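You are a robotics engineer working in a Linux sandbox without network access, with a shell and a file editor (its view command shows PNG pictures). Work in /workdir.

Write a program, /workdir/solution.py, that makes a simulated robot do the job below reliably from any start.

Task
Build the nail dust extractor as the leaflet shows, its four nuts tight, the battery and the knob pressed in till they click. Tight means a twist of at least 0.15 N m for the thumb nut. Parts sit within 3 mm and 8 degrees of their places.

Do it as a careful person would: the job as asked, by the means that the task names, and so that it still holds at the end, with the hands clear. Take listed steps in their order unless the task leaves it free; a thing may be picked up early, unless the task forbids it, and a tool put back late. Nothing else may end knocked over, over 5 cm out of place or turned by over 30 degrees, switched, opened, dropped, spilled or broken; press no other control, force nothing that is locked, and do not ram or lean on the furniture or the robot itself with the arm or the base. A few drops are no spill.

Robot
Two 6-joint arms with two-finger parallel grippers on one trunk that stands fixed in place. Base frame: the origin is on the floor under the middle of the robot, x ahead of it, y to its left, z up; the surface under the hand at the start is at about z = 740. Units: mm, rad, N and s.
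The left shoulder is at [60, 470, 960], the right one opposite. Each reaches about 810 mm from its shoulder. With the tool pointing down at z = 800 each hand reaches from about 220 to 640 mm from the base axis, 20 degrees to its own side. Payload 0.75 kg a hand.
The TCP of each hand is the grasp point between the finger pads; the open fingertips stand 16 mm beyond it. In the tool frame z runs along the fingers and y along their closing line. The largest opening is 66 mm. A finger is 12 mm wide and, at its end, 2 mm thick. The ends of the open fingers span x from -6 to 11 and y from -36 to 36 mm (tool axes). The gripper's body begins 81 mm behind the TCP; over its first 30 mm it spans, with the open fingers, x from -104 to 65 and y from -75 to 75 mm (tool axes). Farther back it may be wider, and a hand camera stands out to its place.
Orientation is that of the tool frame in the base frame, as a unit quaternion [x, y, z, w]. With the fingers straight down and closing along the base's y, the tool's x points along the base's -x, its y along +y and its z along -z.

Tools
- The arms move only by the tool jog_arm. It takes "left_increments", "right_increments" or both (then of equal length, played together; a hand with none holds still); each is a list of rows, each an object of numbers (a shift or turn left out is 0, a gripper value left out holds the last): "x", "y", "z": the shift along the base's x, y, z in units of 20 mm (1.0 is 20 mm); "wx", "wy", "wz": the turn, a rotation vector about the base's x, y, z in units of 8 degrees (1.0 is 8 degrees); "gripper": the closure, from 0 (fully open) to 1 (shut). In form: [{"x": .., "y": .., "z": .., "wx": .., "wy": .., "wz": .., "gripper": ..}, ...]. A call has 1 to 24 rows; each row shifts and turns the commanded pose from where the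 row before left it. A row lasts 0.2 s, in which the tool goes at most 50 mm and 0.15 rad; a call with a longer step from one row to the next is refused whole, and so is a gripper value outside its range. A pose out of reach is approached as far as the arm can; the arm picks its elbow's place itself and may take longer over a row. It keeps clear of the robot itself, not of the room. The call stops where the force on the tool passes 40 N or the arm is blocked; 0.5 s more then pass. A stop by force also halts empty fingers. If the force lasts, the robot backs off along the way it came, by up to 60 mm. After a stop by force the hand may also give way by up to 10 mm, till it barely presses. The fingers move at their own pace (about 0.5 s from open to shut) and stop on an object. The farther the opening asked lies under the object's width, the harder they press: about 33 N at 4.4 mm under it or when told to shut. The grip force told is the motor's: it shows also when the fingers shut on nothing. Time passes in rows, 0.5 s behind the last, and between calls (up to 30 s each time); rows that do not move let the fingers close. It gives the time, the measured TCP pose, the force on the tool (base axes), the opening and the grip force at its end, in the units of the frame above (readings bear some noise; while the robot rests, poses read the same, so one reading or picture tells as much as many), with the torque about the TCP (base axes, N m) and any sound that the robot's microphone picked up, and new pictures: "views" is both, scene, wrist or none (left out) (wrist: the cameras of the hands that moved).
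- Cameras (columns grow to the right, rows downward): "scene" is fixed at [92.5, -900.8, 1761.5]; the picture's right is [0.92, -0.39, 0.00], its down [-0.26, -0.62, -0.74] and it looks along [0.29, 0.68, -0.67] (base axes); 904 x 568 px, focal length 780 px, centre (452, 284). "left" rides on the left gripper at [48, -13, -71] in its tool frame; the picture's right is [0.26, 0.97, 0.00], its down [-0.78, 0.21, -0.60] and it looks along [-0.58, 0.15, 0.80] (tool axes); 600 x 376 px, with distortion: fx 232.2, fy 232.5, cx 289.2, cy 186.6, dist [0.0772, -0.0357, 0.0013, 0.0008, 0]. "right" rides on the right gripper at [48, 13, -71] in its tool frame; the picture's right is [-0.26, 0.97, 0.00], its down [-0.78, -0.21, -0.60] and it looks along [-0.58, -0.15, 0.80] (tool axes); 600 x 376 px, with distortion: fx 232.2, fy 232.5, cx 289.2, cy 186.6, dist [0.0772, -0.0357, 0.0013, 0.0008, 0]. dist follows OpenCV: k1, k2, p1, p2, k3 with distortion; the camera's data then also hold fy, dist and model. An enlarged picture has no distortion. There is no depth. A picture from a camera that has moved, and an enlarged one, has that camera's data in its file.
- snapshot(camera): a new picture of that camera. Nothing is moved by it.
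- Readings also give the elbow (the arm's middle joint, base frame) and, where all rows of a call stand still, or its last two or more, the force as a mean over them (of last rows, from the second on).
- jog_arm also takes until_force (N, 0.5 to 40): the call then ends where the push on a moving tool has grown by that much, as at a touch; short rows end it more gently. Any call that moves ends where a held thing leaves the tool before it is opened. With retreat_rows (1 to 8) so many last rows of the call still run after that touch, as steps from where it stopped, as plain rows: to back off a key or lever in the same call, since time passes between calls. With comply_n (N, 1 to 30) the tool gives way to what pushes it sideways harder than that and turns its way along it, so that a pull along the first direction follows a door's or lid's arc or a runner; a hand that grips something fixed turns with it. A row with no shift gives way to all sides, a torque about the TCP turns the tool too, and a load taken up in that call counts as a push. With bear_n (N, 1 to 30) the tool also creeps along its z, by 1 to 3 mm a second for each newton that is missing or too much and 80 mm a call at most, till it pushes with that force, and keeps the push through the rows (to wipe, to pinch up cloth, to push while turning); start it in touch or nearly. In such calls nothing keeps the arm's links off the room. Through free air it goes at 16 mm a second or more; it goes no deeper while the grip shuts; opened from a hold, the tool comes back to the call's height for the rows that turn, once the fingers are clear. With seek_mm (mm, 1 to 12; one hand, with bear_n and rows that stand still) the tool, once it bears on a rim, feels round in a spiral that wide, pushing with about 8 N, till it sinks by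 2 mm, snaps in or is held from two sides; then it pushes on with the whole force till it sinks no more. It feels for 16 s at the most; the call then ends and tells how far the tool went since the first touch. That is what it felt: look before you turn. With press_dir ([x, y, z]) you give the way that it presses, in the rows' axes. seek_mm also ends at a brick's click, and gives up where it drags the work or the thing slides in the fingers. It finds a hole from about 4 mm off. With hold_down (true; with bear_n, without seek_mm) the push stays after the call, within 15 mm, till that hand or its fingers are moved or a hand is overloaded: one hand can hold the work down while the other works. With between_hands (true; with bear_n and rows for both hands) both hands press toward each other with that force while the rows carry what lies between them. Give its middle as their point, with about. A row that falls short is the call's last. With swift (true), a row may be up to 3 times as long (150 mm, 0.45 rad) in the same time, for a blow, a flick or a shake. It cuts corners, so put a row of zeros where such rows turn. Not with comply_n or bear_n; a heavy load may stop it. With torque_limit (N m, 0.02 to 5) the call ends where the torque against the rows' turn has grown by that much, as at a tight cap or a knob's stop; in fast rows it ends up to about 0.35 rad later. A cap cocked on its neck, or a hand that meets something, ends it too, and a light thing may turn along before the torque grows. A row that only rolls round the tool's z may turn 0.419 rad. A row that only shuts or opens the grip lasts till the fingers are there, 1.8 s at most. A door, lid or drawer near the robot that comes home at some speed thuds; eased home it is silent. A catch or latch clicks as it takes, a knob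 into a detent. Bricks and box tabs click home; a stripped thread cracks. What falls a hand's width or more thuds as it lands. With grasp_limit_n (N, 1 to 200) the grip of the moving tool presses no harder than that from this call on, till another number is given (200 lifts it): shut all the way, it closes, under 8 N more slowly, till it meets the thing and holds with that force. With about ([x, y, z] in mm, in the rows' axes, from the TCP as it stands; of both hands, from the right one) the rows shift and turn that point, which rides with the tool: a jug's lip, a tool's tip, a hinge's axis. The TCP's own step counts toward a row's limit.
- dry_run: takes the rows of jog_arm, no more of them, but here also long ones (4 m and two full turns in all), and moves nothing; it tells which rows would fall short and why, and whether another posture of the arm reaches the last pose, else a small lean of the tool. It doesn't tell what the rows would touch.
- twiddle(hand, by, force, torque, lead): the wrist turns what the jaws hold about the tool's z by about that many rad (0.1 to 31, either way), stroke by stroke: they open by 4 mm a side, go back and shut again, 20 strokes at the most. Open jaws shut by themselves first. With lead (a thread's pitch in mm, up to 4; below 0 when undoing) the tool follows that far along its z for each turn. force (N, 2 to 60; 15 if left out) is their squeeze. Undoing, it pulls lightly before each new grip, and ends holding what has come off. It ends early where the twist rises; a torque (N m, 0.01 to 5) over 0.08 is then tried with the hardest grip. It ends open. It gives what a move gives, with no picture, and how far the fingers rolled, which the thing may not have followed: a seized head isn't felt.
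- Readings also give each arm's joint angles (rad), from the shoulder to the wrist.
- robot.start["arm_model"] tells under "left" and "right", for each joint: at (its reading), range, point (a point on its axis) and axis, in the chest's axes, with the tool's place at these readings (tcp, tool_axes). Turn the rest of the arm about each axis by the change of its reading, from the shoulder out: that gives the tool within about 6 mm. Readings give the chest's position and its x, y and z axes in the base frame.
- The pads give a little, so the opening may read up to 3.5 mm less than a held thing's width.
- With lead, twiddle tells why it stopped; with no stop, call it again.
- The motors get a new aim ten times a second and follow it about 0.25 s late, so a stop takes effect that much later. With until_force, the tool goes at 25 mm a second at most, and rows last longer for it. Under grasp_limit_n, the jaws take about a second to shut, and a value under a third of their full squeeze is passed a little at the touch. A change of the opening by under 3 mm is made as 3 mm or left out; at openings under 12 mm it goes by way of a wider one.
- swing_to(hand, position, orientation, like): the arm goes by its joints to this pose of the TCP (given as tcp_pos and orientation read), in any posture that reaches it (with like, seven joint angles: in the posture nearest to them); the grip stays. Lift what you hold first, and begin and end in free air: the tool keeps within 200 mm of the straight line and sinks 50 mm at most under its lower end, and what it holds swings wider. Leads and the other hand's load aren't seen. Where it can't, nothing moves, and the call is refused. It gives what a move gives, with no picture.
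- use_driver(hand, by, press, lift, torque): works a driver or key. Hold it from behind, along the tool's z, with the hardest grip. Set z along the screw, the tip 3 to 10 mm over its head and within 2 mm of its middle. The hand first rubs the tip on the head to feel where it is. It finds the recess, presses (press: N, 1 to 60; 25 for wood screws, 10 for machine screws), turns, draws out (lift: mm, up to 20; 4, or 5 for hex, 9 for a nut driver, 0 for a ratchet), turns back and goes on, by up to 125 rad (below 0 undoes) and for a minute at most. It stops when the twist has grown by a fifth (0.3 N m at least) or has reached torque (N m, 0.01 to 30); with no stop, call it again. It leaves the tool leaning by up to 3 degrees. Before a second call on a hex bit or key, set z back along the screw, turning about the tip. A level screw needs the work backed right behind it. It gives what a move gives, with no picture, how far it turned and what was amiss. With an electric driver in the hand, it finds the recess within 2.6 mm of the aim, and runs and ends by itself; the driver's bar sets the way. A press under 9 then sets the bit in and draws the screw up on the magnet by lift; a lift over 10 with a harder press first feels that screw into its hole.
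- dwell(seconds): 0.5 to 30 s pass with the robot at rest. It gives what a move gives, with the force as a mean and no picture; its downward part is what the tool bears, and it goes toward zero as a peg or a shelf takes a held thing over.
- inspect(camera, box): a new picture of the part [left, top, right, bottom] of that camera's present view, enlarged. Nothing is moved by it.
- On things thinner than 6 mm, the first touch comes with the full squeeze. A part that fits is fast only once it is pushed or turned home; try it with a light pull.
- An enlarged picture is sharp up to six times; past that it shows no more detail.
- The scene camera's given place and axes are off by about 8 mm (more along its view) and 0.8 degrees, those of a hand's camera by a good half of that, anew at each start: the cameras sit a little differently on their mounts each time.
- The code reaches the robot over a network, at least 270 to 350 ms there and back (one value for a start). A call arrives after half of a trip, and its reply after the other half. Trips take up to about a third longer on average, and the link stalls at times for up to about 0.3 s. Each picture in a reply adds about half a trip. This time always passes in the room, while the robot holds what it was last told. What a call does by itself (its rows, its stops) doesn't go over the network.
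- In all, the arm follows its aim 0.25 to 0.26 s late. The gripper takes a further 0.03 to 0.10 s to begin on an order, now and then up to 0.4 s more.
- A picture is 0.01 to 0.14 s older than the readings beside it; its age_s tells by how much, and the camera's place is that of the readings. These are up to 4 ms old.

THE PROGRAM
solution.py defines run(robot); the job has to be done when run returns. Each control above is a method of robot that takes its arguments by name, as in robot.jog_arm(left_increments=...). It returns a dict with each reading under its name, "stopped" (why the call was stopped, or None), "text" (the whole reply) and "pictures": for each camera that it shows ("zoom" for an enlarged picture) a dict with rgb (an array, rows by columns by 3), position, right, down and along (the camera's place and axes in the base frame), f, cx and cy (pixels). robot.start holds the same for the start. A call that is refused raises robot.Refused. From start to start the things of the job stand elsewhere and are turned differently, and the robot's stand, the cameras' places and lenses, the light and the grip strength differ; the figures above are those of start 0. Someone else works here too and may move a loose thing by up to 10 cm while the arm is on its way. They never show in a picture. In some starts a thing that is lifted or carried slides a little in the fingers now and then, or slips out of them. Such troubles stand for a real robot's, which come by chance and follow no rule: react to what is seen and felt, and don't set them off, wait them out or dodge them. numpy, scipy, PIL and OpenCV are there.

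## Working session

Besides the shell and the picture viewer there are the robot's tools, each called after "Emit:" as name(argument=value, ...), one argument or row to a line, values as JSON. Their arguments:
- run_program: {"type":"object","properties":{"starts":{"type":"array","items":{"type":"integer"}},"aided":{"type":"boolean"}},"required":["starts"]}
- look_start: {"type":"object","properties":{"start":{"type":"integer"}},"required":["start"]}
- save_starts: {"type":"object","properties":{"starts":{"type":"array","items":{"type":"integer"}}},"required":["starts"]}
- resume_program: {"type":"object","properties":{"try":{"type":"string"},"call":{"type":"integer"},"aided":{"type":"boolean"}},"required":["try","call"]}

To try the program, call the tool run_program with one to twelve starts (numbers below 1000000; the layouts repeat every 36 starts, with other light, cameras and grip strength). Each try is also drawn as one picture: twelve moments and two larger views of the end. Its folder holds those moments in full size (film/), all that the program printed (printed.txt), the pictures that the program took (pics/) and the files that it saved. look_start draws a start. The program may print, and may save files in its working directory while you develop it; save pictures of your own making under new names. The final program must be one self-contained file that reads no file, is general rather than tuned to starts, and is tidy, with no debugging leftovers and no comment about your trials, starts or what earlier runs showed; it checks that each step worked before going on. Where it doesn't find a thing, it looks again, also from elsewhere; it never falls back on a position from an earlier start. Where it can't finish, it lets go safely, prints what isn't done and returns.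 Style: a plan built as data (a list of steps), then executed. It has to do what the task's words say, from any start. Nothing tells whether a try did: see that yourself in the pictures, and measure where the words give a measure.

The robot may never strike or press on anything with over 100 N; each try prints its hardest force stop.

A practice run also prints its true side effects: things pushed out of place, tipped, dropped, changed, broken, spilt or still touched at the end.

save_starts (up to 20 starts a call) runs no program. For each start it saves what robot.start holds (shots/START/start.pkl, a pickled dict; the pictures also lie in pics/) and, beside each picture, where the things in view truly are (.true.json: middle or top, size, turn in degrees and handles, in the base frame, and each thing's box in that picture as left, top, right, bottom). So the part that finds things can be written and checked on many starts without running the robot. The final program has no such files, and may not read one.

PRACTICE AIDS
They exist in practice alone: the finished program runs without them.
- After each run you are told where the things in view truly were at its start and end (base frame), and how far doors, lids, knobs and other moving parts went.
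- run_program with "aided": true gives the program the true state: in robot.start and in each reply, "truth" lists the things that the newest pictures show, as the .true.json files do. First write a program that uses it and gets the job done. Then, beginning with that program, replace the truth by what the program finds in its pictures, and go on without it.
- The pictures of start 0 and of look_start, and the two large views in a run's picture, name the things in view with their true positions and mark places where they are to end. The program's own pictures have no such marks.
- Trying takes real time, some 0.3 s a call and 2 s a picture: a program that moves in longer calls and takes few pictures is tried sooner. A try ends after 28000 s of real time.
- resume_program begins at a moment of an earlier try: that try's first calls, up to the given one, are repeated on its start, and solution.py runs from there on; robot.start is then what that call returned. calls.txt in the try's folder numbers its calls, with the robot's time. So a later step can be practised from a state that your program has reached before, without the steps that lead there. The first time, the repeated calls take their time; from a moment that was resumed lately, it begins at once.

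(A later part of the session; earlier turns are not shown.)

```bash
cd /workdir && cat src/h_finder.py
```

```text
def around(middle, half):
    return np.array([middle + half * np.array([x, y, 0]) for x in (-1, 1) for y in (-1, 1)])


def stride_of(views, kind, place):
    """The size in pixels of the smallest detail worth fitting."""
    scale = min(view.focal[0] / view.depth(place[:3, 3]) for view in views)
    return float(np.clip(scale * kind.shape.step / 3.5, 1, 2.5))


def evidence(fit, kind):
    """Grows with the length of the edges that the pictures bear out, and shrinks with that of the others."""
    return (fit.support - 0.45 * fit.count) * kind.shape.step


def refit(views, kind, guess, doubt, blurs=Fit.NEAR):
    return Fit(views, kind.shape, guess, doubt, blurs, stride=stride_of(views, kind, guess))


def rivals_at(view, spot, kinds, reach):
    """The best fits near a spot of these kinds of parts, in the ways that they may lie, each with its kind."""
    rivals = []
    for kind in kinds:
        places = grid(spot - 7 * UP, reach, reach, kind.shape.step * 1.5)
        for stance in sorted(kind.stances + kind.leanings, key=lambda stance: not is_level(stance)):
            if not is_level(stance) and any(fit.quality > 0.72 and is_level(fit.pose) for fit, other in rivals if other is kind):
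                break
            span = 2 * np.pi / ((kind.turns or 99) if is_level(stance) else 1)
            doubt = spread([3, 3, 5], [1.5, 1.5, 8] if is_level(stance) and not kind.turns else [6, 6, 8])
            guesses = search([view], kind.shape, places, np.arange(0, span, 0.13 if kind.turns else 0.26), 4, 3, stance)
            fits = [refit([view], kind, guess, doubt, Fit.WIDE) for _, guess in guesses]
            rivals += [(fit, kind) for fit in sorted(fits, key=lambda fit: -evidence(fit, kind))[:2] if fit.quality > 0.38]
    return sorted(rivals, key=lambda rival: -evidence(*rival))[:8]


def settled(views, kind, guess):
    """The fit to several views; a level one, unless a tilted one is clearly better."""
    fit = refit(views, kind, guess, spread([4, 4, 6], 8), Fit.WIDE)
    middle, upright = carry(fit.pose, kind.middle), fit.pose[:3, np.abs(fit.pose[2, :3]).argmax()]
    if not kind.turns and abs(fit.pose[2, 2]) < 0.7:
        level = flat(middle, heading(fit.pose[:3, 2])) @ pose(axes=kind.stances[1][:3, :3]) @ pose(-kind.middle)
    else:
        level = nudged(fit.pose, np.r_[0, 0, 0, np.cross(upright * np.sign(upright[2]), UP)], middle)
    level = refit(views, kind, level, spread(3, [0.05, 0.05, 5]))
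    for joint in fit, level:
        singles = [refit([view], kind, joint.pose, spread(1, 0.2)) for view in views]
        joint.support, joint.count = sum(single.support for single in singles), sum(single.count for single in singles)
    return level if level.support > 0.96 * fit.support else fit


def verdict(views, rivals):
    """The rival that the views bear out best. A part is taken to stand upright unless they clearly tell otherwise."""
    def weight(rival):
        return evidence(*rival) * (1.0 if is_upright(rival[0].pose) else 0.85)
    return max(((settled(views, kind, fit.pose), kind) for fit, kind in rivals), key=weight)


class Finder:
    """Finds the parts on the table."""
    GOOD = 0.52

    def __init__(self, bench):
        self.bench = bench

    def missing(self, kind):
        return KIT[kind] - sum(thing.kind is kind for thing in self.bench.things)

    def unexplained(self, eye, spot, kind):
        """Where a part lies that shows in line with a spot on the table; None if what is known explains it."""
        bench = self.bench
        ray = spot + np.outer(np.arange(108, -7, -3), (eye - spot) / (eye - spot)[2])
        if not bench.in_sight(eye, spot[None], {*bench.props, *bench.things} - {"leaflet"}).all() or any(
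                np.linalg.norm(ray - thing.middle, axis=1).min() < thing.kind.radius + 7
                for thing in bench.things if kind.colour and thing.kind.colour == kind.colour):
            return None
        blocked = np.flatnonzero(bench.room(ray[:-2], MATS, 4) < 3)
        spot = ray[max(0, blocked[0] - 2)] if len(blocked) else spot
        return spot if (np.abs(spot - bench.middle - [35, -20, 0])[:2] < [310, 600]).all() else None

    def colour_clues(self, views, colour):
        clues = []
        for view in views:
            for name, pixel, area in view.patches():
                spot = view.on_level(pixel, TABLE + 12)
                if name == colour and PATCH_AREAS[name][0] < area < PATCH_AREAS[name][1]:
                    clues.append((area * min(1, (380 / np.linalg.norm(spot - view.eye)) ** 6), view.eye, spot[0]))
        spots, weights = np.reshape([clue[2] for clue in clues], (-1, 3)), np.array([clue[0] for clue in clues])
        for _, eye, spot in clues:
            near = np.linalg.norm(spots - spot, axis=1) < 0.4 * np.sqrt(PATCH_AREAS[colour][1])
            yield weights[near].sum(), eye, weights[near] @ spots[near] / weights[near].sum()

    def edge_clues(self, views, kind):
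        free = grid(self.bench.middle + [0, -20, 10], 200, 560, 9)
        free = free[self.bench.room(free, MATS, 15, 0) > 14]
        for view in views:
            spots = free[view.shows(free) & (np.linalg.norm(free - view.eye, axis=1) < 430)]
            if len(spots):
                score, place = search([view], kind.shape, spots, np.radians(np.arange(0, 180, 10)), 1, 3)[0]
                yield score, view.eye, place[:3, 3] + 4 * UP

    def examine(self, spot, kinds):
        """Looks at a spot from two sides; gives the part of these kinds that lies there, if any."""
        radius = max(kind.radius for kind in kinds)
        first, arm = self.close_up(spot, radius, 18 + 0.45 * radius)
        rivals = rivals_at(first, spot, kinds, 10 + 0.45 * radius)
        if not rivals:
            return None
        fit, kind = rivals[0]
        second, _ = self.close_up(carry(fit.pose, kind.middle), kind.radius, 22, [first.eye], [arm])
        fit, kind = verdict([first, second], rivals)
        return Thing(kind, fit.pose) if fit.quality > self.GOOD else None

    def close_up(self, spot, radius, margin, unlike=(), arms=None):
        arm, tool = self.bench.vantage(spot, 165 + 1.9 * radius, unlike, arms)
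        self.bench.travel(arm, tool)
        return arm.zoom(around(spot, radius + margin)), arm

    def gather(self, views, kinds, height):
        """Follows up what these views show of the missing parts, up to a height above the table."""
        for kind in kinds:
            if not self.missing(kind):
                continue
            clues = self.colour_clues(views, kind.colour) if kind.colour else self.edge_clues(views, kind)
            tried = []
            for _, eye, spot in sorted(clues, key=lambda clue: -clue[0]):
                if not self.missing(kind) or len(tried) >= KIT[kind] + 6:
                    break
                spot = self.unexplained(eye, spot, kind)
                if spot is not None and spot[2] < TABLE + height and all(
                        np.linalg.norm(spot - other) > 8 + 0.4 * kind.radius for other in tried):
                    tried.append(spot)
                    self.follow_up(spot, kind)

    def follow_up(self, spot, kind):
        kinds = [other for other in KIT if other is kind or kind.colour and other.colour == kind.colour and self.missing(other)]
        try:
            thing = self.examine(spot, kinds)
        except Stopped:
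            raise
        except Trouble:
            return
        if thing and self.bench.room(thing.middle[None], MATS, ground=0).min() > 2:
            self.bench.things.append(thing)

    def survey(self):
        """The first look over the table."""
        bench = self.bench
        views = list(sweep(bench, work_space(bench, 15), 50))
        bench.props.update(find_props(bench, views))
        spots = work_space(bench, 15)
        for view in views:
            spots = spots[~(shows_well(view, spots) & bench.in_sight(view.eye, spots, MATS))]
        self.gather([*views, *sweep(bench, spots, 25)], KIT, 15)
        for _ in range(2):
            self.search(KIT, bench.middle, 700, 15)

    def search(self, kinds, near, reach, height):
        """Looks for the missing parts of these kinds within reach of a place."""
        if any(self.missing(kind) for kind in kinds):
            spots = work_space(self.bench, height)
            spots = spots[np.linalg.norm((spots - near)[:, :2], axis=1) < reach]
            self.gather(list(sweep(self.bench, spots, len(spots) // 80)), kinds, height)
```

```bash
cd /workdir && cat src/j_worker.py src/g_survey.py
```

```text
# ---------------------------------------------------------------- handling

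def hover(kind, place, tool):
    """How far a hand has to be raised from its grip on a part for the fingertips to be well over it."""
    return max(40, carry(place, kind.corners)[:, 2].max() - carry(tool, FINGERTIP)[2] + 30)


class Worker:
    """Takes parts up and puts them down."""

    def __init__(self, robot):
        self.bench = Bench(robot)
        self.finder = Finder(self.bench)
        self.shunned, self.lost, self.held = [], {}, None

    @property
    def planner(self):
        return Planner(self.bench, self.shunned)

    def lose(self, thing, why=""):
        """Notes that it is no longer known where a part is."""
        self.bench.things.remove(thing)
        self.lost[thing.kind] = thing
        for arm in self.bench.arms:
            arm.load = None if arm.load is thing else arm.load
        return Trouble("the %s %s" % (thing.kind.name, why))

    def find_again(self, kind):
        """Looks for a lost part under the place where it last was, then around that, and then everywhere."""
        bench, thing = self.bench, self.lost.pop(kind, None)
        if thing and self.finder.missing(kind):
            spot = bench.landing(thing)
            self.finder.follow_up(spot, kind)
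            self.finder.search([kind], spot, 150, 110)
        for _ in range(2):
            if not bench.loose(kind):
                self.finder.search([kind], bench.middle, 700, 110)

    def among_parts(self, view, but=None):
        """The view with the fitted parts and the hand's load known to stand in its way, but for one part."""
        things = [thing for thing in self.bench.things if thing.seated and thing is not but]
        view = view.behind((solid, thing.pose) for thing in things for solid in thing.kind.shape.solids)
        if view.load in (None, but):
            return view
        return view.behind((solid, view.tool @ view.grip) for solid in view.load.kind.shape.solids)

    def close_view(self, arm, thing, place, margin):
        kind = thing.kind
        view = arm.zoom(carry(place, kind.middle + (kind.corners - kind.middle) * (1 + margin / kind.radius)), 2)
        return self.among_parts(view, thing).behind((solid, self.bench.housing) for solid in HOUSING.solids)

    def sighted(self, arm, thing, place):
        """A part's pose as it shows from here; None if it doesn't show at this place."""
        view = self.close_view(arm, thing, place, 8)
        view.tinted = thing.kind not in (SPACER, KNOB)
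        fit = refit([view], thing.kind, place, spread([1, 1, 2], 1), Fit.WIDE)
        miss = twist_between(place, fit.pose, carry(place, thing.kind.middle))
        near = np.hypot(*miss[:2]) < 3 and abs(miss[2]) < (6.5 if thing.kind is BATTERY else 3)
        return fit.pose if fit.quality > 0.5 and near and np.linalg.norm(miss[3:5]) < 0.12 else None

    def is_there(self, thing):
        """Looks at a part from where it shows best."""
        arm, tool = self.bench.vantage(carry(thing.pose, 2.3 * thing.kind.middle), 150 + 1.5 * thing.kind.radius, but=[thing])
        self.bench.travel(arm, tool)
        return self.sighted(arm, thing, thing.pose) is not None

    def review(self, spot):
        """Looks whether the loose parts around a spot still lie where they did, and finds those that don't."""
        for thing in list(self.bench.things):
            if not thing.seated and np.linalg.norm(thing.middle - spot) < thing.kind.radius + 130:
                with contextlib.suppress(Trouble):
                    if not self.is_there(thing):
                        self.lose(thing)
                        self.find_again(thing.kind)

    def check_place(self, arm, thing):
        """Makes sure from above that a part still lies where it did, and tells its place more exactly."""
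        view = self.close_view(arm, thing, thing.pose, 10)
        tilt = 0.3 if thing.kind.radius < 15 else 1
        doubt = spread([2, 2, 0.8], [tilt, tilt, 2])
        fit = refit([view], thing.kind, thing.pose, doubt, Fit.WIDE)
        if fit.quality < 0.65:
            guesses = [shifted(thing.pose, 3 * shift) for shift in [UP, -UP, *compass(6)]]
            fit = max((refit([view], thing.kind, guess, doubt, Fit.WIDE) for guess in guesses), key=lambda fit: fit.support)
        if fit.quality < 0.5:
            raise self.lose(thing, "isn't where it was")
        thing.pose = fit.pose

    def check_hold(self, arm):
        """Makes sure by the fingers' gap that a part is still in the hand."""
        arm.load.pose = arm.tool @ arm.grip
        if arm.gap < arm.width - 5:
            raise self.lose(arm.load, "has left the hand")

    def check_load(self, arm):
        """Finds out how a part sits in the hand, as it may have slid or swung between the fingers; tells how clearly."""
        self.check_hold(arm)
        kind = arm.load.kind
        view = self.close_view(arm, arm.load, arm.load.pose, 10)
        view.tinted = kind is not SPACER
        guess, doubt = view.tool @ arm.grip, spread([1.2, 1.2, 0.7], 1.5)
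        fit = refit([view], kind, guess, doubt)
        slips = [nudged(guess, np.r_[-drop * UP, swing * view.tool[:3, 1]], carry(view.tool, FINGERTIP - 4 * UP))
                 for drop, swing in itertools.product((0, 3, 6), (0, -0.15, 0.15))]
        slid = max((refit([view], kind, slip, doubt * 3, Fit.WIDE) for slip in slips), key=lambda fit: fit.support)
        if slid.support > 1.15 * fit.support and slid.quality > 1.12 * fit.quality:
            fit = slid
        if fit.quality < 0.42:
            raise Trouble("the %s doesn't sit right in the hand" % kind.name)
        arm.grip, arm.load.pose = inverse(view.tool) @ fit.pose, fit.pose
        return fit.quality

    def take(self, how):
        arm, thing = how.arm, how.thing
        tool = thing.pose @ how.grip
        self.shunned.append(tool)
        arm.open_to(how.opening)
        self.bench.travel(arm, raised(tool, hover(thing.kind, thing.pose, tool)))
        self.check_place(arm, thing)
        tool = thing.pose @ how.grip
        arm.descend(tool, 1.0)
        arm.open_to(0, grasp_limit_n=thing.kind.squeeze)
        if not how.width - 5 < arm.gap < how.span + 2.5:
            raise self.lose(thing, "isn't between the fingers")
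        arm.load, arm.width, self.held = thing, how.width, (thing.pose, tool)
        arm.grip = shifted(inverse(how.grip), (inverse(arm.tool) @ tool)[:3, 3] * [1, 0, 1])
        arm.rise(40)
        self.check_hold(arm)

    def let_go(self, arm, rise, play=6):
        arm.relieve()
        arm.load.pose = arm.tool @ arm.grip
        arm.open_to(max(arm.width, arm.gap) + play)
        arm.load = None
        arm.rise(rise)

    def set_down(self, arm, place, tool):
        """Puts what a hand holds down by touch, about at this place and with the hand turned so."""
        skin = arm.load.kind.skin
        tool = raised(tool, carry(place, skin)[:, 2].min() - carry(tool @ arm.grip, skin)[:, 2].min())
        self.bench.travel(arm, raised(tool, 40))
        self.check_hold(arm)
        arm.descend(raised(tool, 12), 3)
        arm.sink(tool[2, 3] - 6, 2.5, 3)
        arm.sink(tool[2, 3] + 3, 2.5, 8)
        self.let_go(arm, hover(arm.load.kind, tool @ arm.grip, tool))

    def relay(self, how):
        """Puts a part down on its way, and gives it as it has come to lie."""
        thing = how.thing
        self.set_down(how.arm, how.goal, how.goal @ how.grip)
        self.lose(thing)
        self.find_again(thing.kind)
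        return min(self.bench.loose(thing.kind), key=lambda found: np.linalg.norm(found.middle - thing.middle), default=None)

    def clear_hands(self):
        """Gets the hands into free air, and puts back what they hold."""
        for arm in self.bench.arms:
            if arm.load:
                with contextlib.suppress(Trouble):
                    self.check_hold(arm)
            if arm not in self.bench.away:
                if not arm.load and arm.reading("grasp_force") > 2:
                    arm.open_to(arm.gap + 10)
                arm.rise(40)
            if arm.load:
                thing = arm.load
                self.set_down(arm, *self.held)
                self.lose(thing)

    def housing_from(self, arm):
        """The housing's pose as it shows from here, unless the hand's load hides too much of it."""
        fit = Fit([self.among_parts(arm.look())], HOUSING, self.bench.housing, spread([1.5, 1.5, 0.5], [0.1, 0.1, 0.4]), Fit.FINE)
        if fit.count < 80:
            return self.bench.housing
        if fit.quality < 0.35:
            raise Trouble("the housing isn't where it was")
        return fit.pose

    def locate_housing(self):
        """Looks where the housing now stands."""
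        bench, eyes = self.bench, []
        for _ in range(3):
            arm, tool = bench.vantage(carry(bench.housing, HOUSING_MIDDLE + 95 * UP), 250, eyes)
            bench.travel(arm, tool)
            view, doubt = arm.look(), spread([4, 4, 0.7], [0.15, 0.15, 2])
            fit = Fit([self.among_parts(view)], HOUSING, bench.housing, doubt)
            if fit.quality < 0.6:
                yaws = yaw_of(bench.housing) + np.radians(np.arange(-42, 43, 3))
                guesses = search([view], HOUSING, grid(bench.housing[:3, 3], 120, 120, 6), yaws, 6)
                fit = max([fit] + [Fit([view], HOUSING, guess, doubt) for _, guess in guesses], key=lambda fit: fit.support)
            if fit.quality > 0.42:
                if np.abs(carry(fit.pose, HOUSING_CORNERS) - carry(bench.housing, HOUSING_CORNERS))[:, :2].max() > 0.8:
                    bench.move_housing(fit.pose)
                return
            eyes.append(view.eye)
        raise Trouble("the housing isn't to be seen")

    def set_aside(self, thing, spots, distance):
        """Puts a part down at a distance from some spots; tells whether there was a way to."""
        for _ in range(3):
            how = thing in self.bench.things and self.planner.aside(thing, spots, distance)
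            if not how:
                break
            self.take(how)
            thing = self.relay(how)
            if all(np.linalg.norm(how.stop[:2, 3] - spot[:2]) > distance + how.thing.kind.radius for spot in spots):
                return True
        return False

    def clear_way(self, shift):
        """Sets aside what lies in the way of a shift of the housing; tells whether that way is then free."""
        for _ in range(10):
            others = in_the_way(self.bench, shift)
            if not any(self.set_aside(thing, [carry(self.bench.housing, HOUSING_MIDDLE) + shift], 190) for thing in others):
                return not others
        return False

    def shift_housing(self, steps):
        """Draws the open housing nearer, if these steps need that."""
        bench, shift = self.bench, housing_shift(self.bench, steps)
        if not shift.any() or not self.clear_way(shift):
            return
        arm, tool, thickness = self.planner.wall_grip(shift)
        arm.open_to(thickness + 12)
        bench.travel(arm, raised(tool, 30))
        arm.descend(tool, 1.5)
        arm.open_to(0, grasp_limit_n=30)
        if abs(arm.gap - thickness + 0.5) > 2.7:
            raise Trouble("the housing's wall isn't between the fingers")
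        arm.drag(shift)
        bench.move_housing(shifted(bench.housing, shift))
        arm.open_to(thickness + 12)
        arm.rise(30)
        self.locate_housing()


# ---------------------------------------------------------------- finding the housing

HOUSING_CORNERS = np.array([(x, y, 60) for x in (-82, 132) for y in (-134, 82)])


def merit(fit):
    return fit.quality * min(1, fit.count / 300)


def find_housing(bench):
    """Looks over the table till the housing shows, and makes it the mark for the calibration."""
    arm = bench.arms[0]
    for place, lean in (((350, 100, 1040), 0), ((370, 200, 1060), 0.2), ((330, 30, 1060), 0.25), ((300, 150, 1080), 0.1)):
        bench.travel(arm, hand_pose(place, 0, lean))
        view = arm.look()
        guesses = search([view], HOUSING, grid([470, 80, TABLE], 130, 200, 8), np.radians(np.arange(-180, 180, 5.0)), 8)
        fit = max((Fit([view], HOUSING, guess, moved_spread(spread(9, 4), guess[:3, 3] - view.eye)
                       + spread([10, 10, 1], [0.1, 0.1, 4])) for _, guess in guesses), key=merit)
        if merit(fit) > 0.48:
            bench.calibration.add_mark("housing", flat([*fit.pose[:2, 3], TABLE], yaw_of(fit.pose)))
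            bench.calibration.add(arm, view, "housing", fit)
            bench.lay_out(bench.calibration.mark("housing"))
            return
    raise Trouble("the housing isn't to be seen")


def telling_poses(bench, arm, count):
    """Poses from which a view of the housing tells most about the arm."""
    calibration, options = bench.calibration, []
    target = carry(bench.housing, (20, -30, 50))
    for _ in range(2500):
        distance, *angles = bench.chance.uniform([200, -2, -0.4, -0.5], [420, 2, 0.8, 0.5])
        tool = bench.aimed(arm, target, distance, *angles)
        q = arm.easy_posture(tool)
        if q is not None and abs(q[3]) < 1 and len(options) < 250 and bench.room(carry(tool, arm.skin()), enough=70).min() > 60:
            camera = arm.camera(tool)
            noise = moved_spread(spread(0.25, 0.06), target - camera[:3, 3]) + spread(distance ** 2 / 3e5, distance / 3000)
            options.append((tool, calibration.miss(arm, q, "housing", camera, bench.housing)[1], noise))
    doubt, chosen = calibration.covariance, []
    while options and len(chosen) < count:
        gains = [np.linalg.det(slopes @ doubt @ slopes.T + noise) / np.linalg.det(noise) for _, slopes, noise in options]
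        tool, slopes, noise = options.pop(np.argmax(gains))
        doubt = doubt - doubt @ slopes.T @ np.linalg.solve(slopes @ doubt @ slopes.T + noise, slopes @ doubt)
        chosen.append(arm.posture(tool))
    return chosen


def sight_housing(bench, arm):
    """Adds the present view of the housing to the calibration, if it shows well."""
    view = arm.look()
    guess, doubt = bench.calibration.expect(arm, view, "housing")
    twists = bench.chance.multivariate_normal(np.zeros(6), doubt, 25 if np.trace(doubt[:3, :3]) > 50 else 2)
    starts = [guess] + [nudged(guess, twist, guess[:3, 3]) for twist in twists]
    fit = max((Fit([view], HOUSING, guess, doubt, start=start) for start in starts), key=merit)
    fit = Fit([arm.zoom(carry(fit.pose, HOUSING_CORNERS), 12), view], HOUSING, guess, doubt * 25, Fit.FINE, fit.pose)
    if merit(fit) > 0.48:
        bench.calibration.add(arm, view, "housing", fit)
        bench.lay_out(bench.calibration.mark("housing"))


def calibrate(bench):
    def missing():
        return 10 - sum(sighting[0] is arm for sighting in bench.calibration.sightings)

    for arm in bench.arms:
        arm.anchor()
    if not bench.calibration.marks:
        find_housing(bench)
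    for arm in bench.arms:
        for _ in range(3):
            postures = telling_poses(bench, arm, missing())
            while postures:
                q = postures.pop(np.argmin([np.abs(q - arm.aim).max() for q in postures]))
                goal = arm.chain.forward(q + arm.offsets)
                if bench.way(arm, goal) is not None:
                    bench.travel(arm, goal)
                    sight_housing(bench, arm)
        if missing() > 3:
            raise Trouble("the %s arm can't be calibrated" % arm.side)
        arm.slack = 1.5


# ---------------------------------------------------------------- finding the parts

def work_space(bench, height):
    """Spots where parts may lie: just over the table, and over what stands on it up to this height."""
    spots = grid(bench.middle + [35, -20, 12], 280, 560, 20)
    for _ in range(10):
        spots[bench.room(spots, MATS, 6) < 5, 2] += 10
    return spots[spots[:, 2] < TABLE + height]


def shows_well(view, spots):
    """Which spots lie near, steeply below, and in the part of the picture that the fingers leave free."""
    sights = view.eye - spots
    return ((np.abs(view.project(spots) - [290, 56]) < [270, 46]).all(1) & (np.linalg.norm(sights, axis=1) < 430)
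            & (np.linalg.norm(sights[:, :2], axis=1) < 0.9 * sights[:, 2]))


def sweep(bench, spots, strays):
    """Views that between them show these spots, but for so many stray ones."""
    lens = {arm: View(arm.lens, None) for arm in bench.arms}
    while len(spots) > strays:
        options = []
        for _ in range(600):
            arm = bench.arms[bench.chance.integers(2)]
            target = spots[bench.chance.integers(len(spots))]
            tool = bench.aimed(arm, target, *bench.chance.uniform([260, -1.6, -0.5], [340, 1.6, 0.7]))
            q, view = arm.easy_posture(tool), lens[arm]
            if q is not None:
                view.pose = arm.camera(tool)
                shown = shows_well(view, spots)
                effort = 1.5 + np.abs(q - arm.aim).max() + 2 * (arm in bench.away)
                options.append((shown.sum() / effort, arm, tool, shown))
        for _, arm, tool, shown in sorted(options, key=lambda option: -option[0])[:60]:
            shown &= bench.in_sight(arm.camera(tool)[:3, 3], spots, MATS)
            if shown.any() and bench.is_free(arm, tool) and bench.way(arm, tool) is not None:
                break
        else:
            return
        bench.travel(arm, tool)
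        spots = spots[~shown]
        yield arm.look()


def find_props(bench, views):
    """The mats and the leaflet, which the hands have to keep clear of."""
    for name, (shape, offset, reach) in PROPS.items():
        spot = bench.middle + offset
        near = [view.behind(bench.solids(but=["leaflet"])) for view in
                sorted(views, key=lambda view: -view.shows(spot + shape.edges[:, :3]).sum())[:8]]
        guesses = search(near, shape, grid(spot, *reach, 6), np.radians(np.arange(-24, 25, 2.0)), 4, 3)
        fit = max((Fit(near, shape, guess, spread([6, 6, 1], [0.1, 0.1, 2]), Fit.WIDE) for _, guess in guesses),
                  key=lambda fit: fit.support)
        if fit.quality > 0.25:
            yield name, (shape, flat([*fit.pose[:2, 3], TABLE], yaw_of(fit.pose)))
```

```bash
cd /workdir && cat src/f_bench.py src/e_calibration.py; ls runs/040_start216 runs/040_start216/film; ls runs/040_start216/pics | wc -l; cat dev/off.py
```

```text
# ---------------------------------------------------------------- the bench

class Bench:
    """Knows where things are, and moves the hands between them."""

    def __init__(self, robot):
        self.arms = [Arm(robot, "left"), Arm(robot, "right")]
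        self.calibration = Calibration(self.arms)
        self.props = {"robot": (ROBOT_DECK, pose())}
        self.middle, self.things, self.away = None, [], []
        self.chance = np.random.default_rng(0)

    @property
    def housing(self):
        return self.props["housing"][1]

    def lay_out(self, housing):
        """The housing stands in the middle of the work space."""
        self.middle = np.r_[carry(housing, HOUSING_MIDDLE)[:2], TABLE]
        self.props.update(housing=(HOUSING, housing), walls=(WALLS, pose(self.middle)), leaflet=(LEAFLET_ZONE, pose(self.middle)))

    def move_housing(self, place):
        """Notes that the housing, with all that is fitted to it, now stands here."""
        place = flat([*place[:2, 3], self.housing[2, 3]], yaw_of(place))
        for thing in self.things:
            if thing.seated:
                thing.pose = place @ inverse(self.housing) @ thing.pose
        self.props["housing"] = HOUSING, place

    def loose(self, kind):
        return [thing for thing in self.things if thing.kind is kind and not thing.seated]

    def solids(self, but=()):
        """The placed solids of all but these things and props."""
        bodies = {**self.props, **{thing: (thing.kind.shape, thing.pose) for thing in self.things}}
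        return [(solid, place) for body, (shape, place) in bodies.items() if body not in but for solid in shape.solids]

    def room(self, points, but=(), enough=25.0, ground=TABLE):
        """How far each point is from the table and from all that stands on it, up to what is enough."""
        room = np.minimum(points[:, 2] - ground, enough)
        low, high = points.min(0) - enough, points.max(0) + enough
        for solid, place in self.solids(but):
            corners = carry(place, solid.corners)
            if (corners.min(0) < high).all() and (corners.max(0) > low).all():
                room = np.minimum(room, solid.distance(carry(inverse(place), points)))
        return room

    def support(self, spot, span):
        """The height at which a thing this wide lies with its middle over a spot."""
        for mat in set(MATS) & set(self.props):
            x, y, _ = carry(inverse(self.props[mat][1]), spot)
            if mat == "right mat" and span > 140 and -5 < x < 115 and abs(y - 59) < 22:
                return TABLE + 16
            if abs(x) < 120 and abs(y) < 130:
                return TABLE + 8
        return TABLE

    def landing(self, thing):
        """A spot a little over the foot of a part that has fallen straight down."""
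        points = carry(thing.pose, thing.kind.skin)
        fall = next(fall for fall in itertools.count(0, 3) if self.room(points - fall * UP, [thing]).min() < 3)
        return np.r_[thing.middle[:2], points[:, 2].min() - fall + 7]

    def in_sight(self, eye, points, but=()):
        shown = np.ones(len(points), bool)
        for solid, place in self.solids(but):
            back = inverse(place)
            shown &= ~solid.hides(carry(back, points), carry(back, eye), 0)
        return shown

    def detours(self, arm, goal):
        """Postures to pass on the way to a pose: none, then ever higher and nearer ones, then some to the side."""
        yield []
        for aside, (level, reach) in itertools.product((0, 60, -60, 130, -130), (
                (860, 590), (900, 590), (950, 590), (900, 480), (980, 450), (1000, 370))):
            yield [arm.posture(arm.lifted(shifted(tool, [0, aside, 0]), level, reach)) for tool in (arm.target, goal)]

    def way(self, arm, goal):
        """Postures that lead to a pose through free air, the lowest such way; None if there is none."""
        skin, but = arm.skin(), [arm.load]
        ends = np.array([self.room(carry(tool, skin), but).min() for tool in (arm.target, goal)])
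        for margin, over in itertools.product((22, 10), self.detours(arm, goal)):
            corners = [arm.aim, *over, arm.posture(goal)]
            if any(q is None for q in corners):
                continue
            postures = []
            for a, b in zip(corners, corners[1:]):
                steps = np.abs(b - a) / [0.06, 0.06, 0.11, 0.12, 0.12, 0.13] * (1.5 if arm.load else 1)
                shares = np.linspace(0, 1, int(np.ceil(steps.max() * 1.3)) + 1)[1:]
                postures += [a + (b - a) * (share - np.sin(2 * np.pi * share) / 15) for share in shares]
            crank_room = self.room(np.array([arm.chain.crank(q + arm.offsets) for q in [arm.aim, *postures]]), enough=45)
            if crank_room.min() < crank_room[0] - 3:
                continue
            tools = [arm.chain.forward(q + arm.offsets) for q in postures]
            gone = np.array([[np.linalg.norm(tool[:3, 3] - end[:3, 3]) for end in (arm.target, goal)] for tool in tools])
            needs = [min(margin, (ends - 3 + far * 0.2).min()) for far in gone]
            if all(self.room(carry(tool, skin), but).min() > need for tool, need in zip(tools, needs)):
                return postures
        return None

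    def travel(self, arm, goal):
        """Takes a hand to a pose, with the other one out of the way."""
        for other in self.arms:
            if other is not arm:
                self.park(other)
        if arm in self.away:
            self.away.remove(arm)
        self.go(arm, goal)

    def go(self, arm, goal):
        postures = self.way(arm, goal)
        if postures is None:
            raise Trouble("there is no free way for the %s hand" % arm.side)
        arm.trim = np.zeros(6)
        arm.play(postures or [arm.aim])
        arm.adrift |= np.linalg.norm(arm.error[:3]) > 5
        if arm.adrift and arm.aim[2] > arm.EASY_ELBOW:
            arm.anchor()

    def park(self, arm):
        if arm not in self.away:
            self.go(arm, hand_pose(arm.chain.shoulder * [0, 0.9, 0] + [320, 0, 1020]))
            self.away.append(arm)

    def aimed(self, arm, target, distance, yaw, lean, roll=0.0, aside=0.0):
        """The tool pose that shows a target in the part of the picture that the fingers leave free, so far aside."""
        tool = hand_pose((0, 0, 0), heading(target - arm.chain.shoulder) + yaw, lean) @ pose(axes=spin([roll, 0, 0]))
        sight = unit([1.1 * np.tan(aside), -0.41 - 0.15 * abs(aside), 1])
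        return shifted(tool, target - carry(tool @ arm.nominal_mount, distance * sight))

    def is_free(self, arm, tool):
        return self.room(carry(tool, arm.skin()), [arm.load]).min() > 22

    def vantage(self, target, distance, unlike=(), arms=None, but=()):
        """An arm and a pose for it that show the target well, from another side than these eyes."""
        options = []
        for arm, yaw, lean, roll in itertools.product(arms or self.arms, np.arange(-3, 4) * 0.5, np.arange(-4, 6) * 0.15,
                                                      np.arange(-2, 3) * 0.3):
            tool = self.aimed(arm, target, distance, yaw, lean, roll, roll)
            q, eye = arm.easy_posture(tool), arm.camera(tool)[:3, 3]
            if q is not None:
                sight = unit(eye - target)
                apart = min([np.arccos(np.clip(sight @ unit(other - target), -1, 1)) for other in unlike], default=1)
                cost = (np.abs(q - arm.aim).max() + 1.5 * (arm in self.away) + 4 * abs(np.arccos(sight[2]) - 0.35)
                        + 15 * max(0, 0.55 - apart) + 3 * abs(roll))
                options.append((cost, arm, tool, eye))
        for _, arm, tool, eye in sorted(options, key=lambda option: option[0]):
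            if (self.in_sight(eye, target + 8 * compass(4), [*MATS, *but]).all() and self.is_free(arm, tool)
                    and self.way(arm, tool) is not None):
                return arm, tool
        raise Trouble("no hand can look at %.0f, %.0f" % tuple(target[:2]))


# ---------------------------------------------------------------- calibration

class Calibration:
    """Finds each arm's joint offsets and camera mount from its views of things that lie flat and still."""
    ARM_DOUBT = np.r_[0.03, 0.03, 0.04, 0.06, 0.04, 0.05, [4.0] * 3, [0.005] * 3]

    def __init__(self, arms):
        self.arms = arms
        self.state = np.zeros(24)
        self.prior = self.state.copy()
        self.doubt = np.tile(self.ARM_DOUBT, 2)
        self.covariance = np.diag(self.doubt ** 2)
        self.marks, self.sightings = {}, []

    def add_mark(self, name, place):
        self.marks[name] = len(self.state)
        values = np.r_[place[:3, 3], yaw_of(place)]
        self.state, self.prior = np.r_[self.state, values], np.r_[self.prior, values]
        self.doubt = np.r_[self.doubt, 40, 40, 1.0, 0.2]
        self.solve(0)

    def mark(self, name, state=None):
        values = (self.state if state is None else state)[self.marks[name]:]
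        return flat(values[:3], values[3])

    def seen_from(self, state, arm, angles, name):
        """The pose of a mark in the camera's frame."""
        values = state[12 * self.arms.index(arm):]
        camera = arm.chain.forward(angles + values[:6]) @ arm.nominal_mount @ pose(values[6:9], spin(values[9:12]))
        return inverse(camera) @ self.mark(name, state)

    def miss(self, arm, angles, name, camera, place):
        """How far the model puts a mark from this place, and how that changes with the model."""
        def error(state):
            return twist_between(place, camera @ self.seen_from(state, arm, angles, name), place[:3, 3])
        now, slopes = error(self.state), np.zeros((6, len(self.state)))
        first = 12 * self.arms.index(arm)
        for i in [*range(first, first + 12), *range(self.marks[name], self.marks[name] + 4)]:
            slopes[:, i] = (error(self.state + 1e-5 * np.eye(len(self.state))[i]) - now) / 1e-5
        return now, slopes

    def expect(self, arm, view, name):
        """Where the view should show a mark, with the covariance of that."""
        place = self.mark(name)
        slopes = self.miss(arm, view.angles, name, view.pose, place)[1]
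        return place, slopes @ self.covariance @ slopes.T + moved_spread(spread(1, 0.25), place[:3, 3] - view.eye)

    def add(self, arm, view, name, fit):
        floor = moved_spread(spread(0.25, 0.06), fit.pose[:3, 3] - view.eye) + spread(0.15, 0.06)
        covariance = np.linalg.inv(fit.information + np.linalg.inv(spread(100, 30))) * 4 + floor
        self.sightings.append((arm, view.angles, name, view.pose, fit.pose, np.linalg.inv(covariance)))
        self.solve()

    def solve(self, rounds=3):
        for i in range(rounds + 1):
            matrix, vector = np.diag(self.doubt ** -2.0), (self.prior - self.state) / self.doubt ** 2
            for *sighting, weight in self.sightings:
                error, slopes = self.miss(*sighting)
                weight = weight / (1 + (i > 0) * (error @ weight @ error) / 20)
                matrix, vector = matrix + slopes.T @ weight @ slopes, vector - slopes.T @ weight @ error
            self.covariance = np.linalg.inv(matrix)
            if rounds:
                self.state = self.state + self.covariance @ vector
        for arm, values in zip(self.arms, self.state[:24].reshape(2, 12)):
            arm.offsets, arm.mount = values[:6].copy(), pose(values[6:9], spin(values[9:]))
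runs/040_start216:
calls.txt
film
film.png
pics
printed.txt
solution.py

runs/040_start216/film:
00_0s.png
01_69s.png
02_128s.png
03_237s.png
04_388s.png
05_604s.png
06_877s.png
07_1087s.png
08_1338s.png
09_1738s.png
10_2144s.png
11_2576s.png
702
import os; os.chdir('/workdir/out')
exec(open('/workdir/dev/ld.py').read())
exec(open('/workdir/dev/harness.py').read())
class _R: start=None
PX=Proxy(_R())
def ck(run,tag): return restore(PX,f'/workdir/runs/{run}/ck_{tag}.pkl')
import json
def pic(path):
    d=json.load(open(path+'.json')); d['rgb']=cv2.imread(path+'.png')[...,::-1].copy(); return d
def views_of(run,w,lo,hi,zoom=False):
    out=[]
    calls={int(l.split()[0]):l.split()[3] for l in open(f'/workdir/runs/{run}/calls.txt')}
    for f in sorted(glob.glob(f'/workdir/runs/{run}/pics/*.json'),key=lambda f:int(f.split('/')[-1].split('_')[0])):
        n,side=f.split('/')[-1][:-5].split('_')[:2]; n=int(n)
        if lo<=n<=hi and side!='scene' and ('zoom' in f)==zoom:
            d=pic(f[:-5]); arm=min(w.bench.arms,key=lambda a:(a.side not in f,a.chain.solve(camera_pose(d)@inverse(a.nominal_mount)) is None,np.linalg.norm(a.chain.wrist(camera_pose(d)@inverse(a.nominal_mount)))))
            v=arm.view_of(d); v.n=n; out.append(v)
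    return out
```

```bash
cd /workdir && cat src/c_vision.py
```

```text
# ---------------------------------------------------------------- pictures

LIGHT = np.array([1, 1, 1]) / 3
BLUE, TEAL, GREEN = np.array([-0.7, 0, 0.7]), np.array([-0.9, 0.45, 0.45]), np.array([-0.5, 1, -0.5])
RED, YELLOW = np.array([1.6, -0.8, -0.8]), np.array([2.0, 2.0, -4.0])


def camera_pose(picture):
    axes = np.column_stack([picture["right"], picture["down"], picture["along"]])
    return pose(picture["position"], Rotation.from_matrix(axes).as_matrix())


class View:
    """A picture with the place that it was taken from, and the solids that stand in its way."""

    def __init__(self, picture, place):
        self.rgb, self.pose = picture["rgb"], place
        self.height, self.width = self.rgb.shape[:2]
        self.focal = np.array([picture["f"], picture.get("fy", picture["f"])])
        self.centre = np.array([picture["cx"], picture["cy"]]) - 0.5
        self.lens = np.array(picture["dist"], float) if "dist" in picture else None
        self.tone = np.log(self.rgb.astype(np.float32) + 12)
        self.tool, self.angles, self.covers, self.tinted = None, None, [], True

    @property
    def eye(self):
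        return self.pose[:3, 3]

    def depth(self, points):
        return (points - self.eye) @ self.pose[:3, 2]

    def project(self, points):
        local = (points - self.eye) @ self.pose[:3, :3]
        ray = local[..., :2] / np.maximum(local[..., 2:], 1)
        if self.lens is not None:
            k1, k2, p1, p2 = self.lens[:4]
            x, y = ray[..., 0], ray[..., 1]
            r = np.minimum(x * x + y * y, 2.2)
            gain = 1 + k1 * r + k2 * r * r
            ray = np.stack([x * gain + 2 * p1 * x * y + p2 * (r + 2 * x * x),
                            y * gain + p1 * (r + 2 * y * y) + 2 * p2 * x * y], -1)
        return ray * self.focal + self.centre

    def rays(self, pixels):
        ray = (np.reshape(pixels, (-1, 1, 2)) - self.centre) / self.focal
        if self.lens is not None:
            ray = cv2.undistortPoints(ray, np.eye(3), self.lens)
        return np.c_[ray.reshape(-1, 2), np.ones(len(ray))] @ self.pose[:3, :3].T

    def on_level(self, pixels, z):
        rays = self.rays(pixels)
        return self.eye + rays * ((z - self.eye[2]) / np.minimum(rays[:, 2:], -1e-3))

    def sample(self, image, pixels):
        pixels = pixels.astype(np.float32)
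        return cv2.remap(image, pixels[..., 0], pixels[..., 1], cv2.INTER_LINEAR, borderMode=cv2.BORDER_REPLICATE)

    def frames(self, pixels):
        x, y = pixels[..., 0], pixels[..., 1]
        return (x > 2) & (x < self.width - 3) & (y > 2) & (y < self.height - 3)

    def shows(self, points):
        """Which points lie in the picture with nothing in front of them."""
        shown = self.frames(self.project(points)) & (self.depth(points) > 20)
        for solid, place, grown in self.covers:
            back = inverse(place)
            shown &= ~solid.hides(carry(back, points), carry(back, self.eye), grown)
        return shown

    def behind(self, solids):
        """The same view, with these placed solids known to stand in its way."""
        view = copy.copy(self)
        view.covers = self.covers + [(solid, place, 1.0) for solid, place in solids]
        return view

    def table_mask(self):
        """Which pixels show the table, or what stands on it."""
        pixels = np.stack(np.meshgrid(np.arange(3, self.width, 4), np.arange(3, self.height, 4)), -1)
        shown = self.shows(self.on_level(pixels, TABLE + 20)).reshape(pixels.shape[:2]).astype(np.uint8)
        return cv2.resize(shown, (self.width, self.height), interpolation=cv2.INTER_NEAREST)

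    def patches(self):
        """The colour's name, the middle pixel and the area (square mm) of each coloured patch."""
        tone, table = cv2.GaussianBlur(self.tone, (0, 0), 1.0), self.table_mask() > 0
        light, hues = tone.mean(-1), -np.diff(tone, axis=-1)
        bright = table & (light >= np.percentile(light[table], 60)) & (light < 5.55) & (np.abs(hues).max(-1) < 0.12)
        red, yellow = np.moveaxis(hues - (np.median(hues[bright], 0) if bright.any() else 0), -1, 0)
        dark = light < np.percentile(light[table], 80) - 0.95
        yellower = yellow - cv2.morphologyEx(yellow, cv2.MORPH_OPEN, np.ones((21, 21), np.uint8))
        masks = {"blue": (red < -0.2) & (yellow < -0.19), "teal": (red < -0.2) & (np.abs(yellow) < 0.15),
                 "copper": (red > 0.1) & (yellow > 0.025) & ~dark, "pink": (red > 0.18) & (yellow < 0.01) & ~dark,
                 "cream": (yellower > 0.042) & (yellow > 0.03) & (np.abs(red - 0.02) < 0.05) & ~dark,
                 "black": cv2.morphologyEx(np.uint8(dark), cv2.MORPH_OPEN, np.ones((11, 11), np.uint8)) > 0}
        for colour, mask in masks.items():
            _, _, sizes, middles = cv2.connectedComponentsWithStats(np.uint8(mask & table))
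            for count, middle in zip(sizes[1:, 4], middles[1:]):
                a, b, c = self.on_level(middle + np.array([[0, 0], [1, 0], [0, 1]]), TABLE + 12)
                yield colour, middle, count * np.linalg.norm(np.cross(b - a, c - a))

    def edge_maps(self, slack):
        """For each of eight directions, how strong an edge runs within slack pixels."""
        tone = cv2.GaussianBlur(self.tone, (0, 0), 0.9)
        dx, dy = cv2.Sobel(tone, cv2.CV_32F, 1, 0) / 4, cv2.Sobel(tone, cv2.CV_32F, 0, 1) / 4
        steps = np.array([contrast(dx * x + dy * y) for x, y, _ in compass(16)[:8].astype(np.float32)])
        steps *= steps > 0.9 * steps.max(0)
        disc = cv2.getStructuringElement(cv2.MORPH_ELLIPSE, (2 * slack + 1,) * 2)
        return np.array([cv2.GaussianBlur(cv2.dilate(s * s / (s * s + 0.005), disc), (0, 0), slack * 0.7) for s in steps])


def contrast(step):
    """Size of a step in log colour, with a change of hue counted more than one of brightness."""
    grey = step.mean(-1)
    return np.sqrt(grey ** 2 + 2 * ((step - grey[..., None]) ** 2).sum(-1))


def edge_rows(points, along, towards=(0, 0, 0), tint=(0, 0, 0)):
    """Edge points with their direction, one of their sides, and the tint that this side has more of (if known)."""
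    return np.hstack([np.broadcast_to(column, (len(points), 3)) for column in (points, along, towards, tint)])


class Shape:
    """The edges of a part in its own frame, and its solids."""

    def __init__(self, step=None, solids=()):
        self.step = step
        self.edges = self.near_edges = np.zeros((0, 12))
        self.solids, self.drums, self.blocks = list(solids), [], []

    def points_between(self, a, b):
        a, b = np.array(a, float), np.array(b, float)
        count = max(2, int(np.linalg.norm(b - a) / self.step))
        return a + (np.arange(count)[:, None] + 0.5) / count * (b - a), unit(b - a)

    def line(self, a, b, *side):
        self.edges = np.vstack([self.edges, edge_rows(*self.points_between(a, b), *side)])

    def rectangle(self, xs, ys, z, tint=(0, 0, 0), corner=0.0):
        """The inside has more of the tint."""
        for x, inwards in zip(xs, (1, -1)):
            self.line((x, ys[0] + corner, z), (x, ys[1] - corner, z), (inwards, 0, 0), tint)
        for y, inwards in zip(ys, (1, -1)):
            self.line((xs[0] + corner, y, z), (xs[1] - corner, y, z), (0, inwards, 0), tint)

    def rim(self, x, y, z, radius, tint):
        out = compass(max(12, int(2 * np.pi * radius / self.step)))
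        return edge_rows([x, y, z] + radius * out, np.cross(UP, out), -out, tint)

    def circle(self, x, y, z, radius, tint=(0, 0, 0)):
        self.edges = np.vstack([self.edges, self.rim(x, y, z, radius, tint)])

    def lips(self, *rectangle):
        """The inner edges of a rim, which are sharp only where one looks over the rim."""
        count = len(self.edges)
        self.rectangle(*rectangle)
        self.edges, self.near_edges = self.edges[:count], self.edges[count:]

    def drum(self, x, y, radius, heights, tint=None):
        """An upright cylinder; without a tint, only its flanks count as edges."""
        self.drums.append((x, y, radius, heights, tint))
        self.solids.append(Solid([[x, y, z] + radius * out for z in np.subtract(heights, (0, 0.5)) for out in compass(12)]))

    def block(self, half_x, half_y, heights, rounding, corner, tint, levels=(-1, 1)):
        """A box whose level edges and upright corners are rounded; levels tells if its foot and its top count."""
        half = np.array([half_x, half_y, (heights[1] - heights[0]) / 2])
        self.blocks.append((np.mean(heights) * UP, half, (rounding, rounding, corner), tint, levels))
        self.solids.append(box((-half_x, half_x), (-half_y, half_y), np.subtract(heights, (0, 0.5))))

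    def drum_outline(self, eye, x, y, radius, heights, tint):
        away = np.r_[eye[:2] - [x, y], 0]
        ratio = radius / (np.linalg.norm(away) + 1e-9)
        for side in (1, -1) if ratio < 0.7 else ():
            out = unit(away) * ratio + side * np.cross(UP, unit(away)) * np.sqrt(1 - ratio ** 2)
            ends = [[x, y, z] + radius * out for z in heights]
            yield edge_rows(*self.points_between(*ends), -out, (0, 0, 0) if tint is None else tint)
        for z, outwards in zip(heights, (-1, 1)) if tint is not None else ():
            rows = self.rim(x, y, z, radius, tint)
            flank_seen = ((eye - rows[:, :3]) * rows[:, 6:9]).sum(1) < 0
            yield rows[flank_seen != ((eye[2] - z) * outwards > 0)]

    def block_outline(self, eye, middle, half, roundings, tint, levels):
        for axis, others in enumerate(([1, 2], [0, 2], [0, 1])):
            along, rounding = np.eye(3)[axis], roundings[axis]
            length = half[axis] - roundings[2 if axis < 2 else 0]
            for signs in itertools.product((1, -1), levels if axis < 2 else (1, -1)):
                corner = np.zeros(3)
                corner[others] = (half[others] - rounding) * signs
                sight = (eye - middle - corner) * (1 - along)
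                out = unit(np.cross(along, sight))
                out = out * np.sign(out @ corner) + sight * rounding / (sight @ sight)
                if (out[others] * signs > 0).all():
                    ends = [middle + corner + rounding * out + end * length * along for end in (-1, 1)]
                    yield edge_rows(*self.points_between(*ends), -out, tint)

    def visible(self, eye):
        """The edge rows that can be seen from the eye."""
        near = self.near_edges[((eye - self.near_edges[:, :3]) * self.near_edges[:, 6:9]).sum(1) < 0.05 * eye[2]]
        edges = np.vstack([self.edges, near, *(rows for drum in self.drums for rows in self.drum_outline(eye, *drum))])
        for solid in self.solids:
            edges = edges[~solid.hides(edges[:, :3], eye, -0.3)]
        return np.vstack([edges, *(rows for block in self.blocks for rows in self.block_outline(eye, *block))])


def edge_pixels(view, shape, place):
    """Points, pixels, normals and tint steps of a shape's edges that the view shows."""
    edges = shape.visible(carry(inverse(place), view.eye))
    edges = edges[view.shows(carry(place, edges[:, :3]))]
    points = carry(place, edges[:, :3])
    pixels = view.project(points)
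    along = view.project(points + 0.3 * edges[:, 3:6] @ place[:3, :3].T) - pixels
    normals = along[:, ::-1] * [-1, 1] / (np.linalg.norm(along, axis=1)[:, None] + 1e-9)
    towards = view.project(points + 0.3 * edges[:, 6:9] @ place[:3, :3].T) - pixels
    return points, pixels, normals, edges[:, 9:] * np.sign((towards * normals).sum(1))[:, None]


def edge_candidates(view, pixels, normals, tints, reach, stride):
    """Offsets and weights of the picture's edges along each normal."""
    offsets = np.arange(-reach - 2, reach + 3) * stride
    across = pixels[:, None] + normals[:, None] * offsets[None, :, None]
    along = (normals[:, ::-1] * [1, -1])[:, None]
    profile = sum(view.sample(view.tone, across + k * along) for k in (-3, -1.5, 0, 1.5, 3)) / 5
    step = profile[:, 2:] - profile[:, :-2]
    size = np.where(tints.any(1)[:, None] & view.tinted, (step * tints[:, None]).sum(2), contrast(step))
    before, here, after = size[:, :-2], size[:, 1:-1], size[:, 2:]
    peak = (here > before) & (here >= after) & (here > 0) & view.frames(across[:, 2:-2])
    fraction = 0.5 * (before - after) / np.minimum(before - 2 * here + after, -1e-9)
    return offsets[2:-2] + peak * fraction * stride, peak * (here ** 2 / (here ** 2 + 0.06 ** 2)) ** 1.5


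class Fit:
    """A shape's pose as its edges in some views tell it, given a guess and that guess's covariance."""
    WIDE, NEAR, FINE = (9, 7, 5, 3.5, 2.5, 1.7, 1.2, 1), (4, 3, 2, 1.4, 1), (2, 1.4, 1)

    def __init__(self, views, shape, guess, covariance, blurs=NEAR, start=None, stride=1.0):
        self.pose = guess if start is None else start
        pivot = guess[:3, 3]
        self.support, self.count, self.information = 0.0, 0, np.zeros((6, 6))
        prior = np.linalg.inv(covariance)
        for blur in np.multiply(blurs, stride):
            slopes, offsets, weights = [], [], []
            for view in views:
                points, pixels, normals, tints = edge_pixels(view, shape, self.pose)
                if len(points):
                    push = np.stack([((view.project(points + 0.05 * axis) - pixels) * normals).sum(1) / 0.05
                                     for axis in np.eye(3)], 1)
                    slopes.append(np.c_[push, np.cross(points - pivot, push)])
                    found = edge_candidates(view, pixels, normals, tints, int(2.5 * blur / stride) + 2, stride)
                    offsets.append(found[0])
                    weights.append(found[1])
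            if not slopes:
                self.support, self.count = 0.0, 0
                break
            slopes, offsets, weights = np.vstack(slopes), np.vstack(offsets), np.vstack(weights)
            so_far, twist = twist_between(guess, self.pose, pivot), np.zeros(6)
            for _ in range(4):
                likely = weights * np.exp(-0.5 * ((offsets - (slopes @ twist)[:, None]) / blur) ** 2)
                total = likely.sum(1)
                trust = 0.3 * total / (total + 0.15) / blur ** 2
                aim = (likely * offsets).sum(1) / (total + 1e-9)
                self.information = slopes.T @ (slopes * trust[:, None])
                twist = np.linalg.solve(self.information + prior, slopes.T @ (trust * aim) - prior @ so_far)
            self.pose = nudged(self.pose, twist, pivot)
            self.support, self.count = likely.max(1).sum(), len(likely)

    @property
    def quality(self):
        return self.support / (self.count + 5)


def search(views, shape, places, yaws, keep=5, slack=2, stance=np.eye(4)):
    """The poses among these places and yaws at which the shape's edges best meet the pictures' edges, with scores."""
    scores, counts = np.zeros((2, len(yaws), len(places)))
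    middle = places.mean(0)
    for view in views:
        maps, mask = view.edge_maps(slack), view.table_mask()
        for i, yaw in enumerate(yaws):
            turned = flat((0, 0, 0), yaw) @ stance
            edges = shape.visible(carry(inverse(turned), view.eye - middle))
            edges = edges[::len(edges) // 120 + 1]
            points = places[:, None] + carry(turned, edges[:, :3])
            pixels = view.project(points)
            along = view.project(points + edges[:, 3:6] @ turned[:3, :3].T) - pixels
            bins = np.rint(np.arctan2(along[..., 0], -along[..., 1]) * 8 / np.pi).astype(int) % 8
            framed = view.frames(pixels)
            x, y = (np.rint(pixels) * framed[..., None]).astype(int).transpose(2, 0, 1)
            shown = framed * mask[y, x]
            scores[i] += (maps[bins, y, x] * shown).mean(1)
            counts[i] += shown.mean(1)
    scores /= counts + 0.3
    best = []
    for _ in range(keep):
        i, j = np.unravel_index(scores.argmax(), scores.shape)
        best.append((scores[i, j], flat(places[j], yaws[i]) @ stance))
        near = np.linalg.norm(places - places[j], axis=1) < 3 * shape.step
        scores[np.ix_(np.abs(wrapped(yaws - yaws[i])) < 0.2, near)] = -1
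    return best
```

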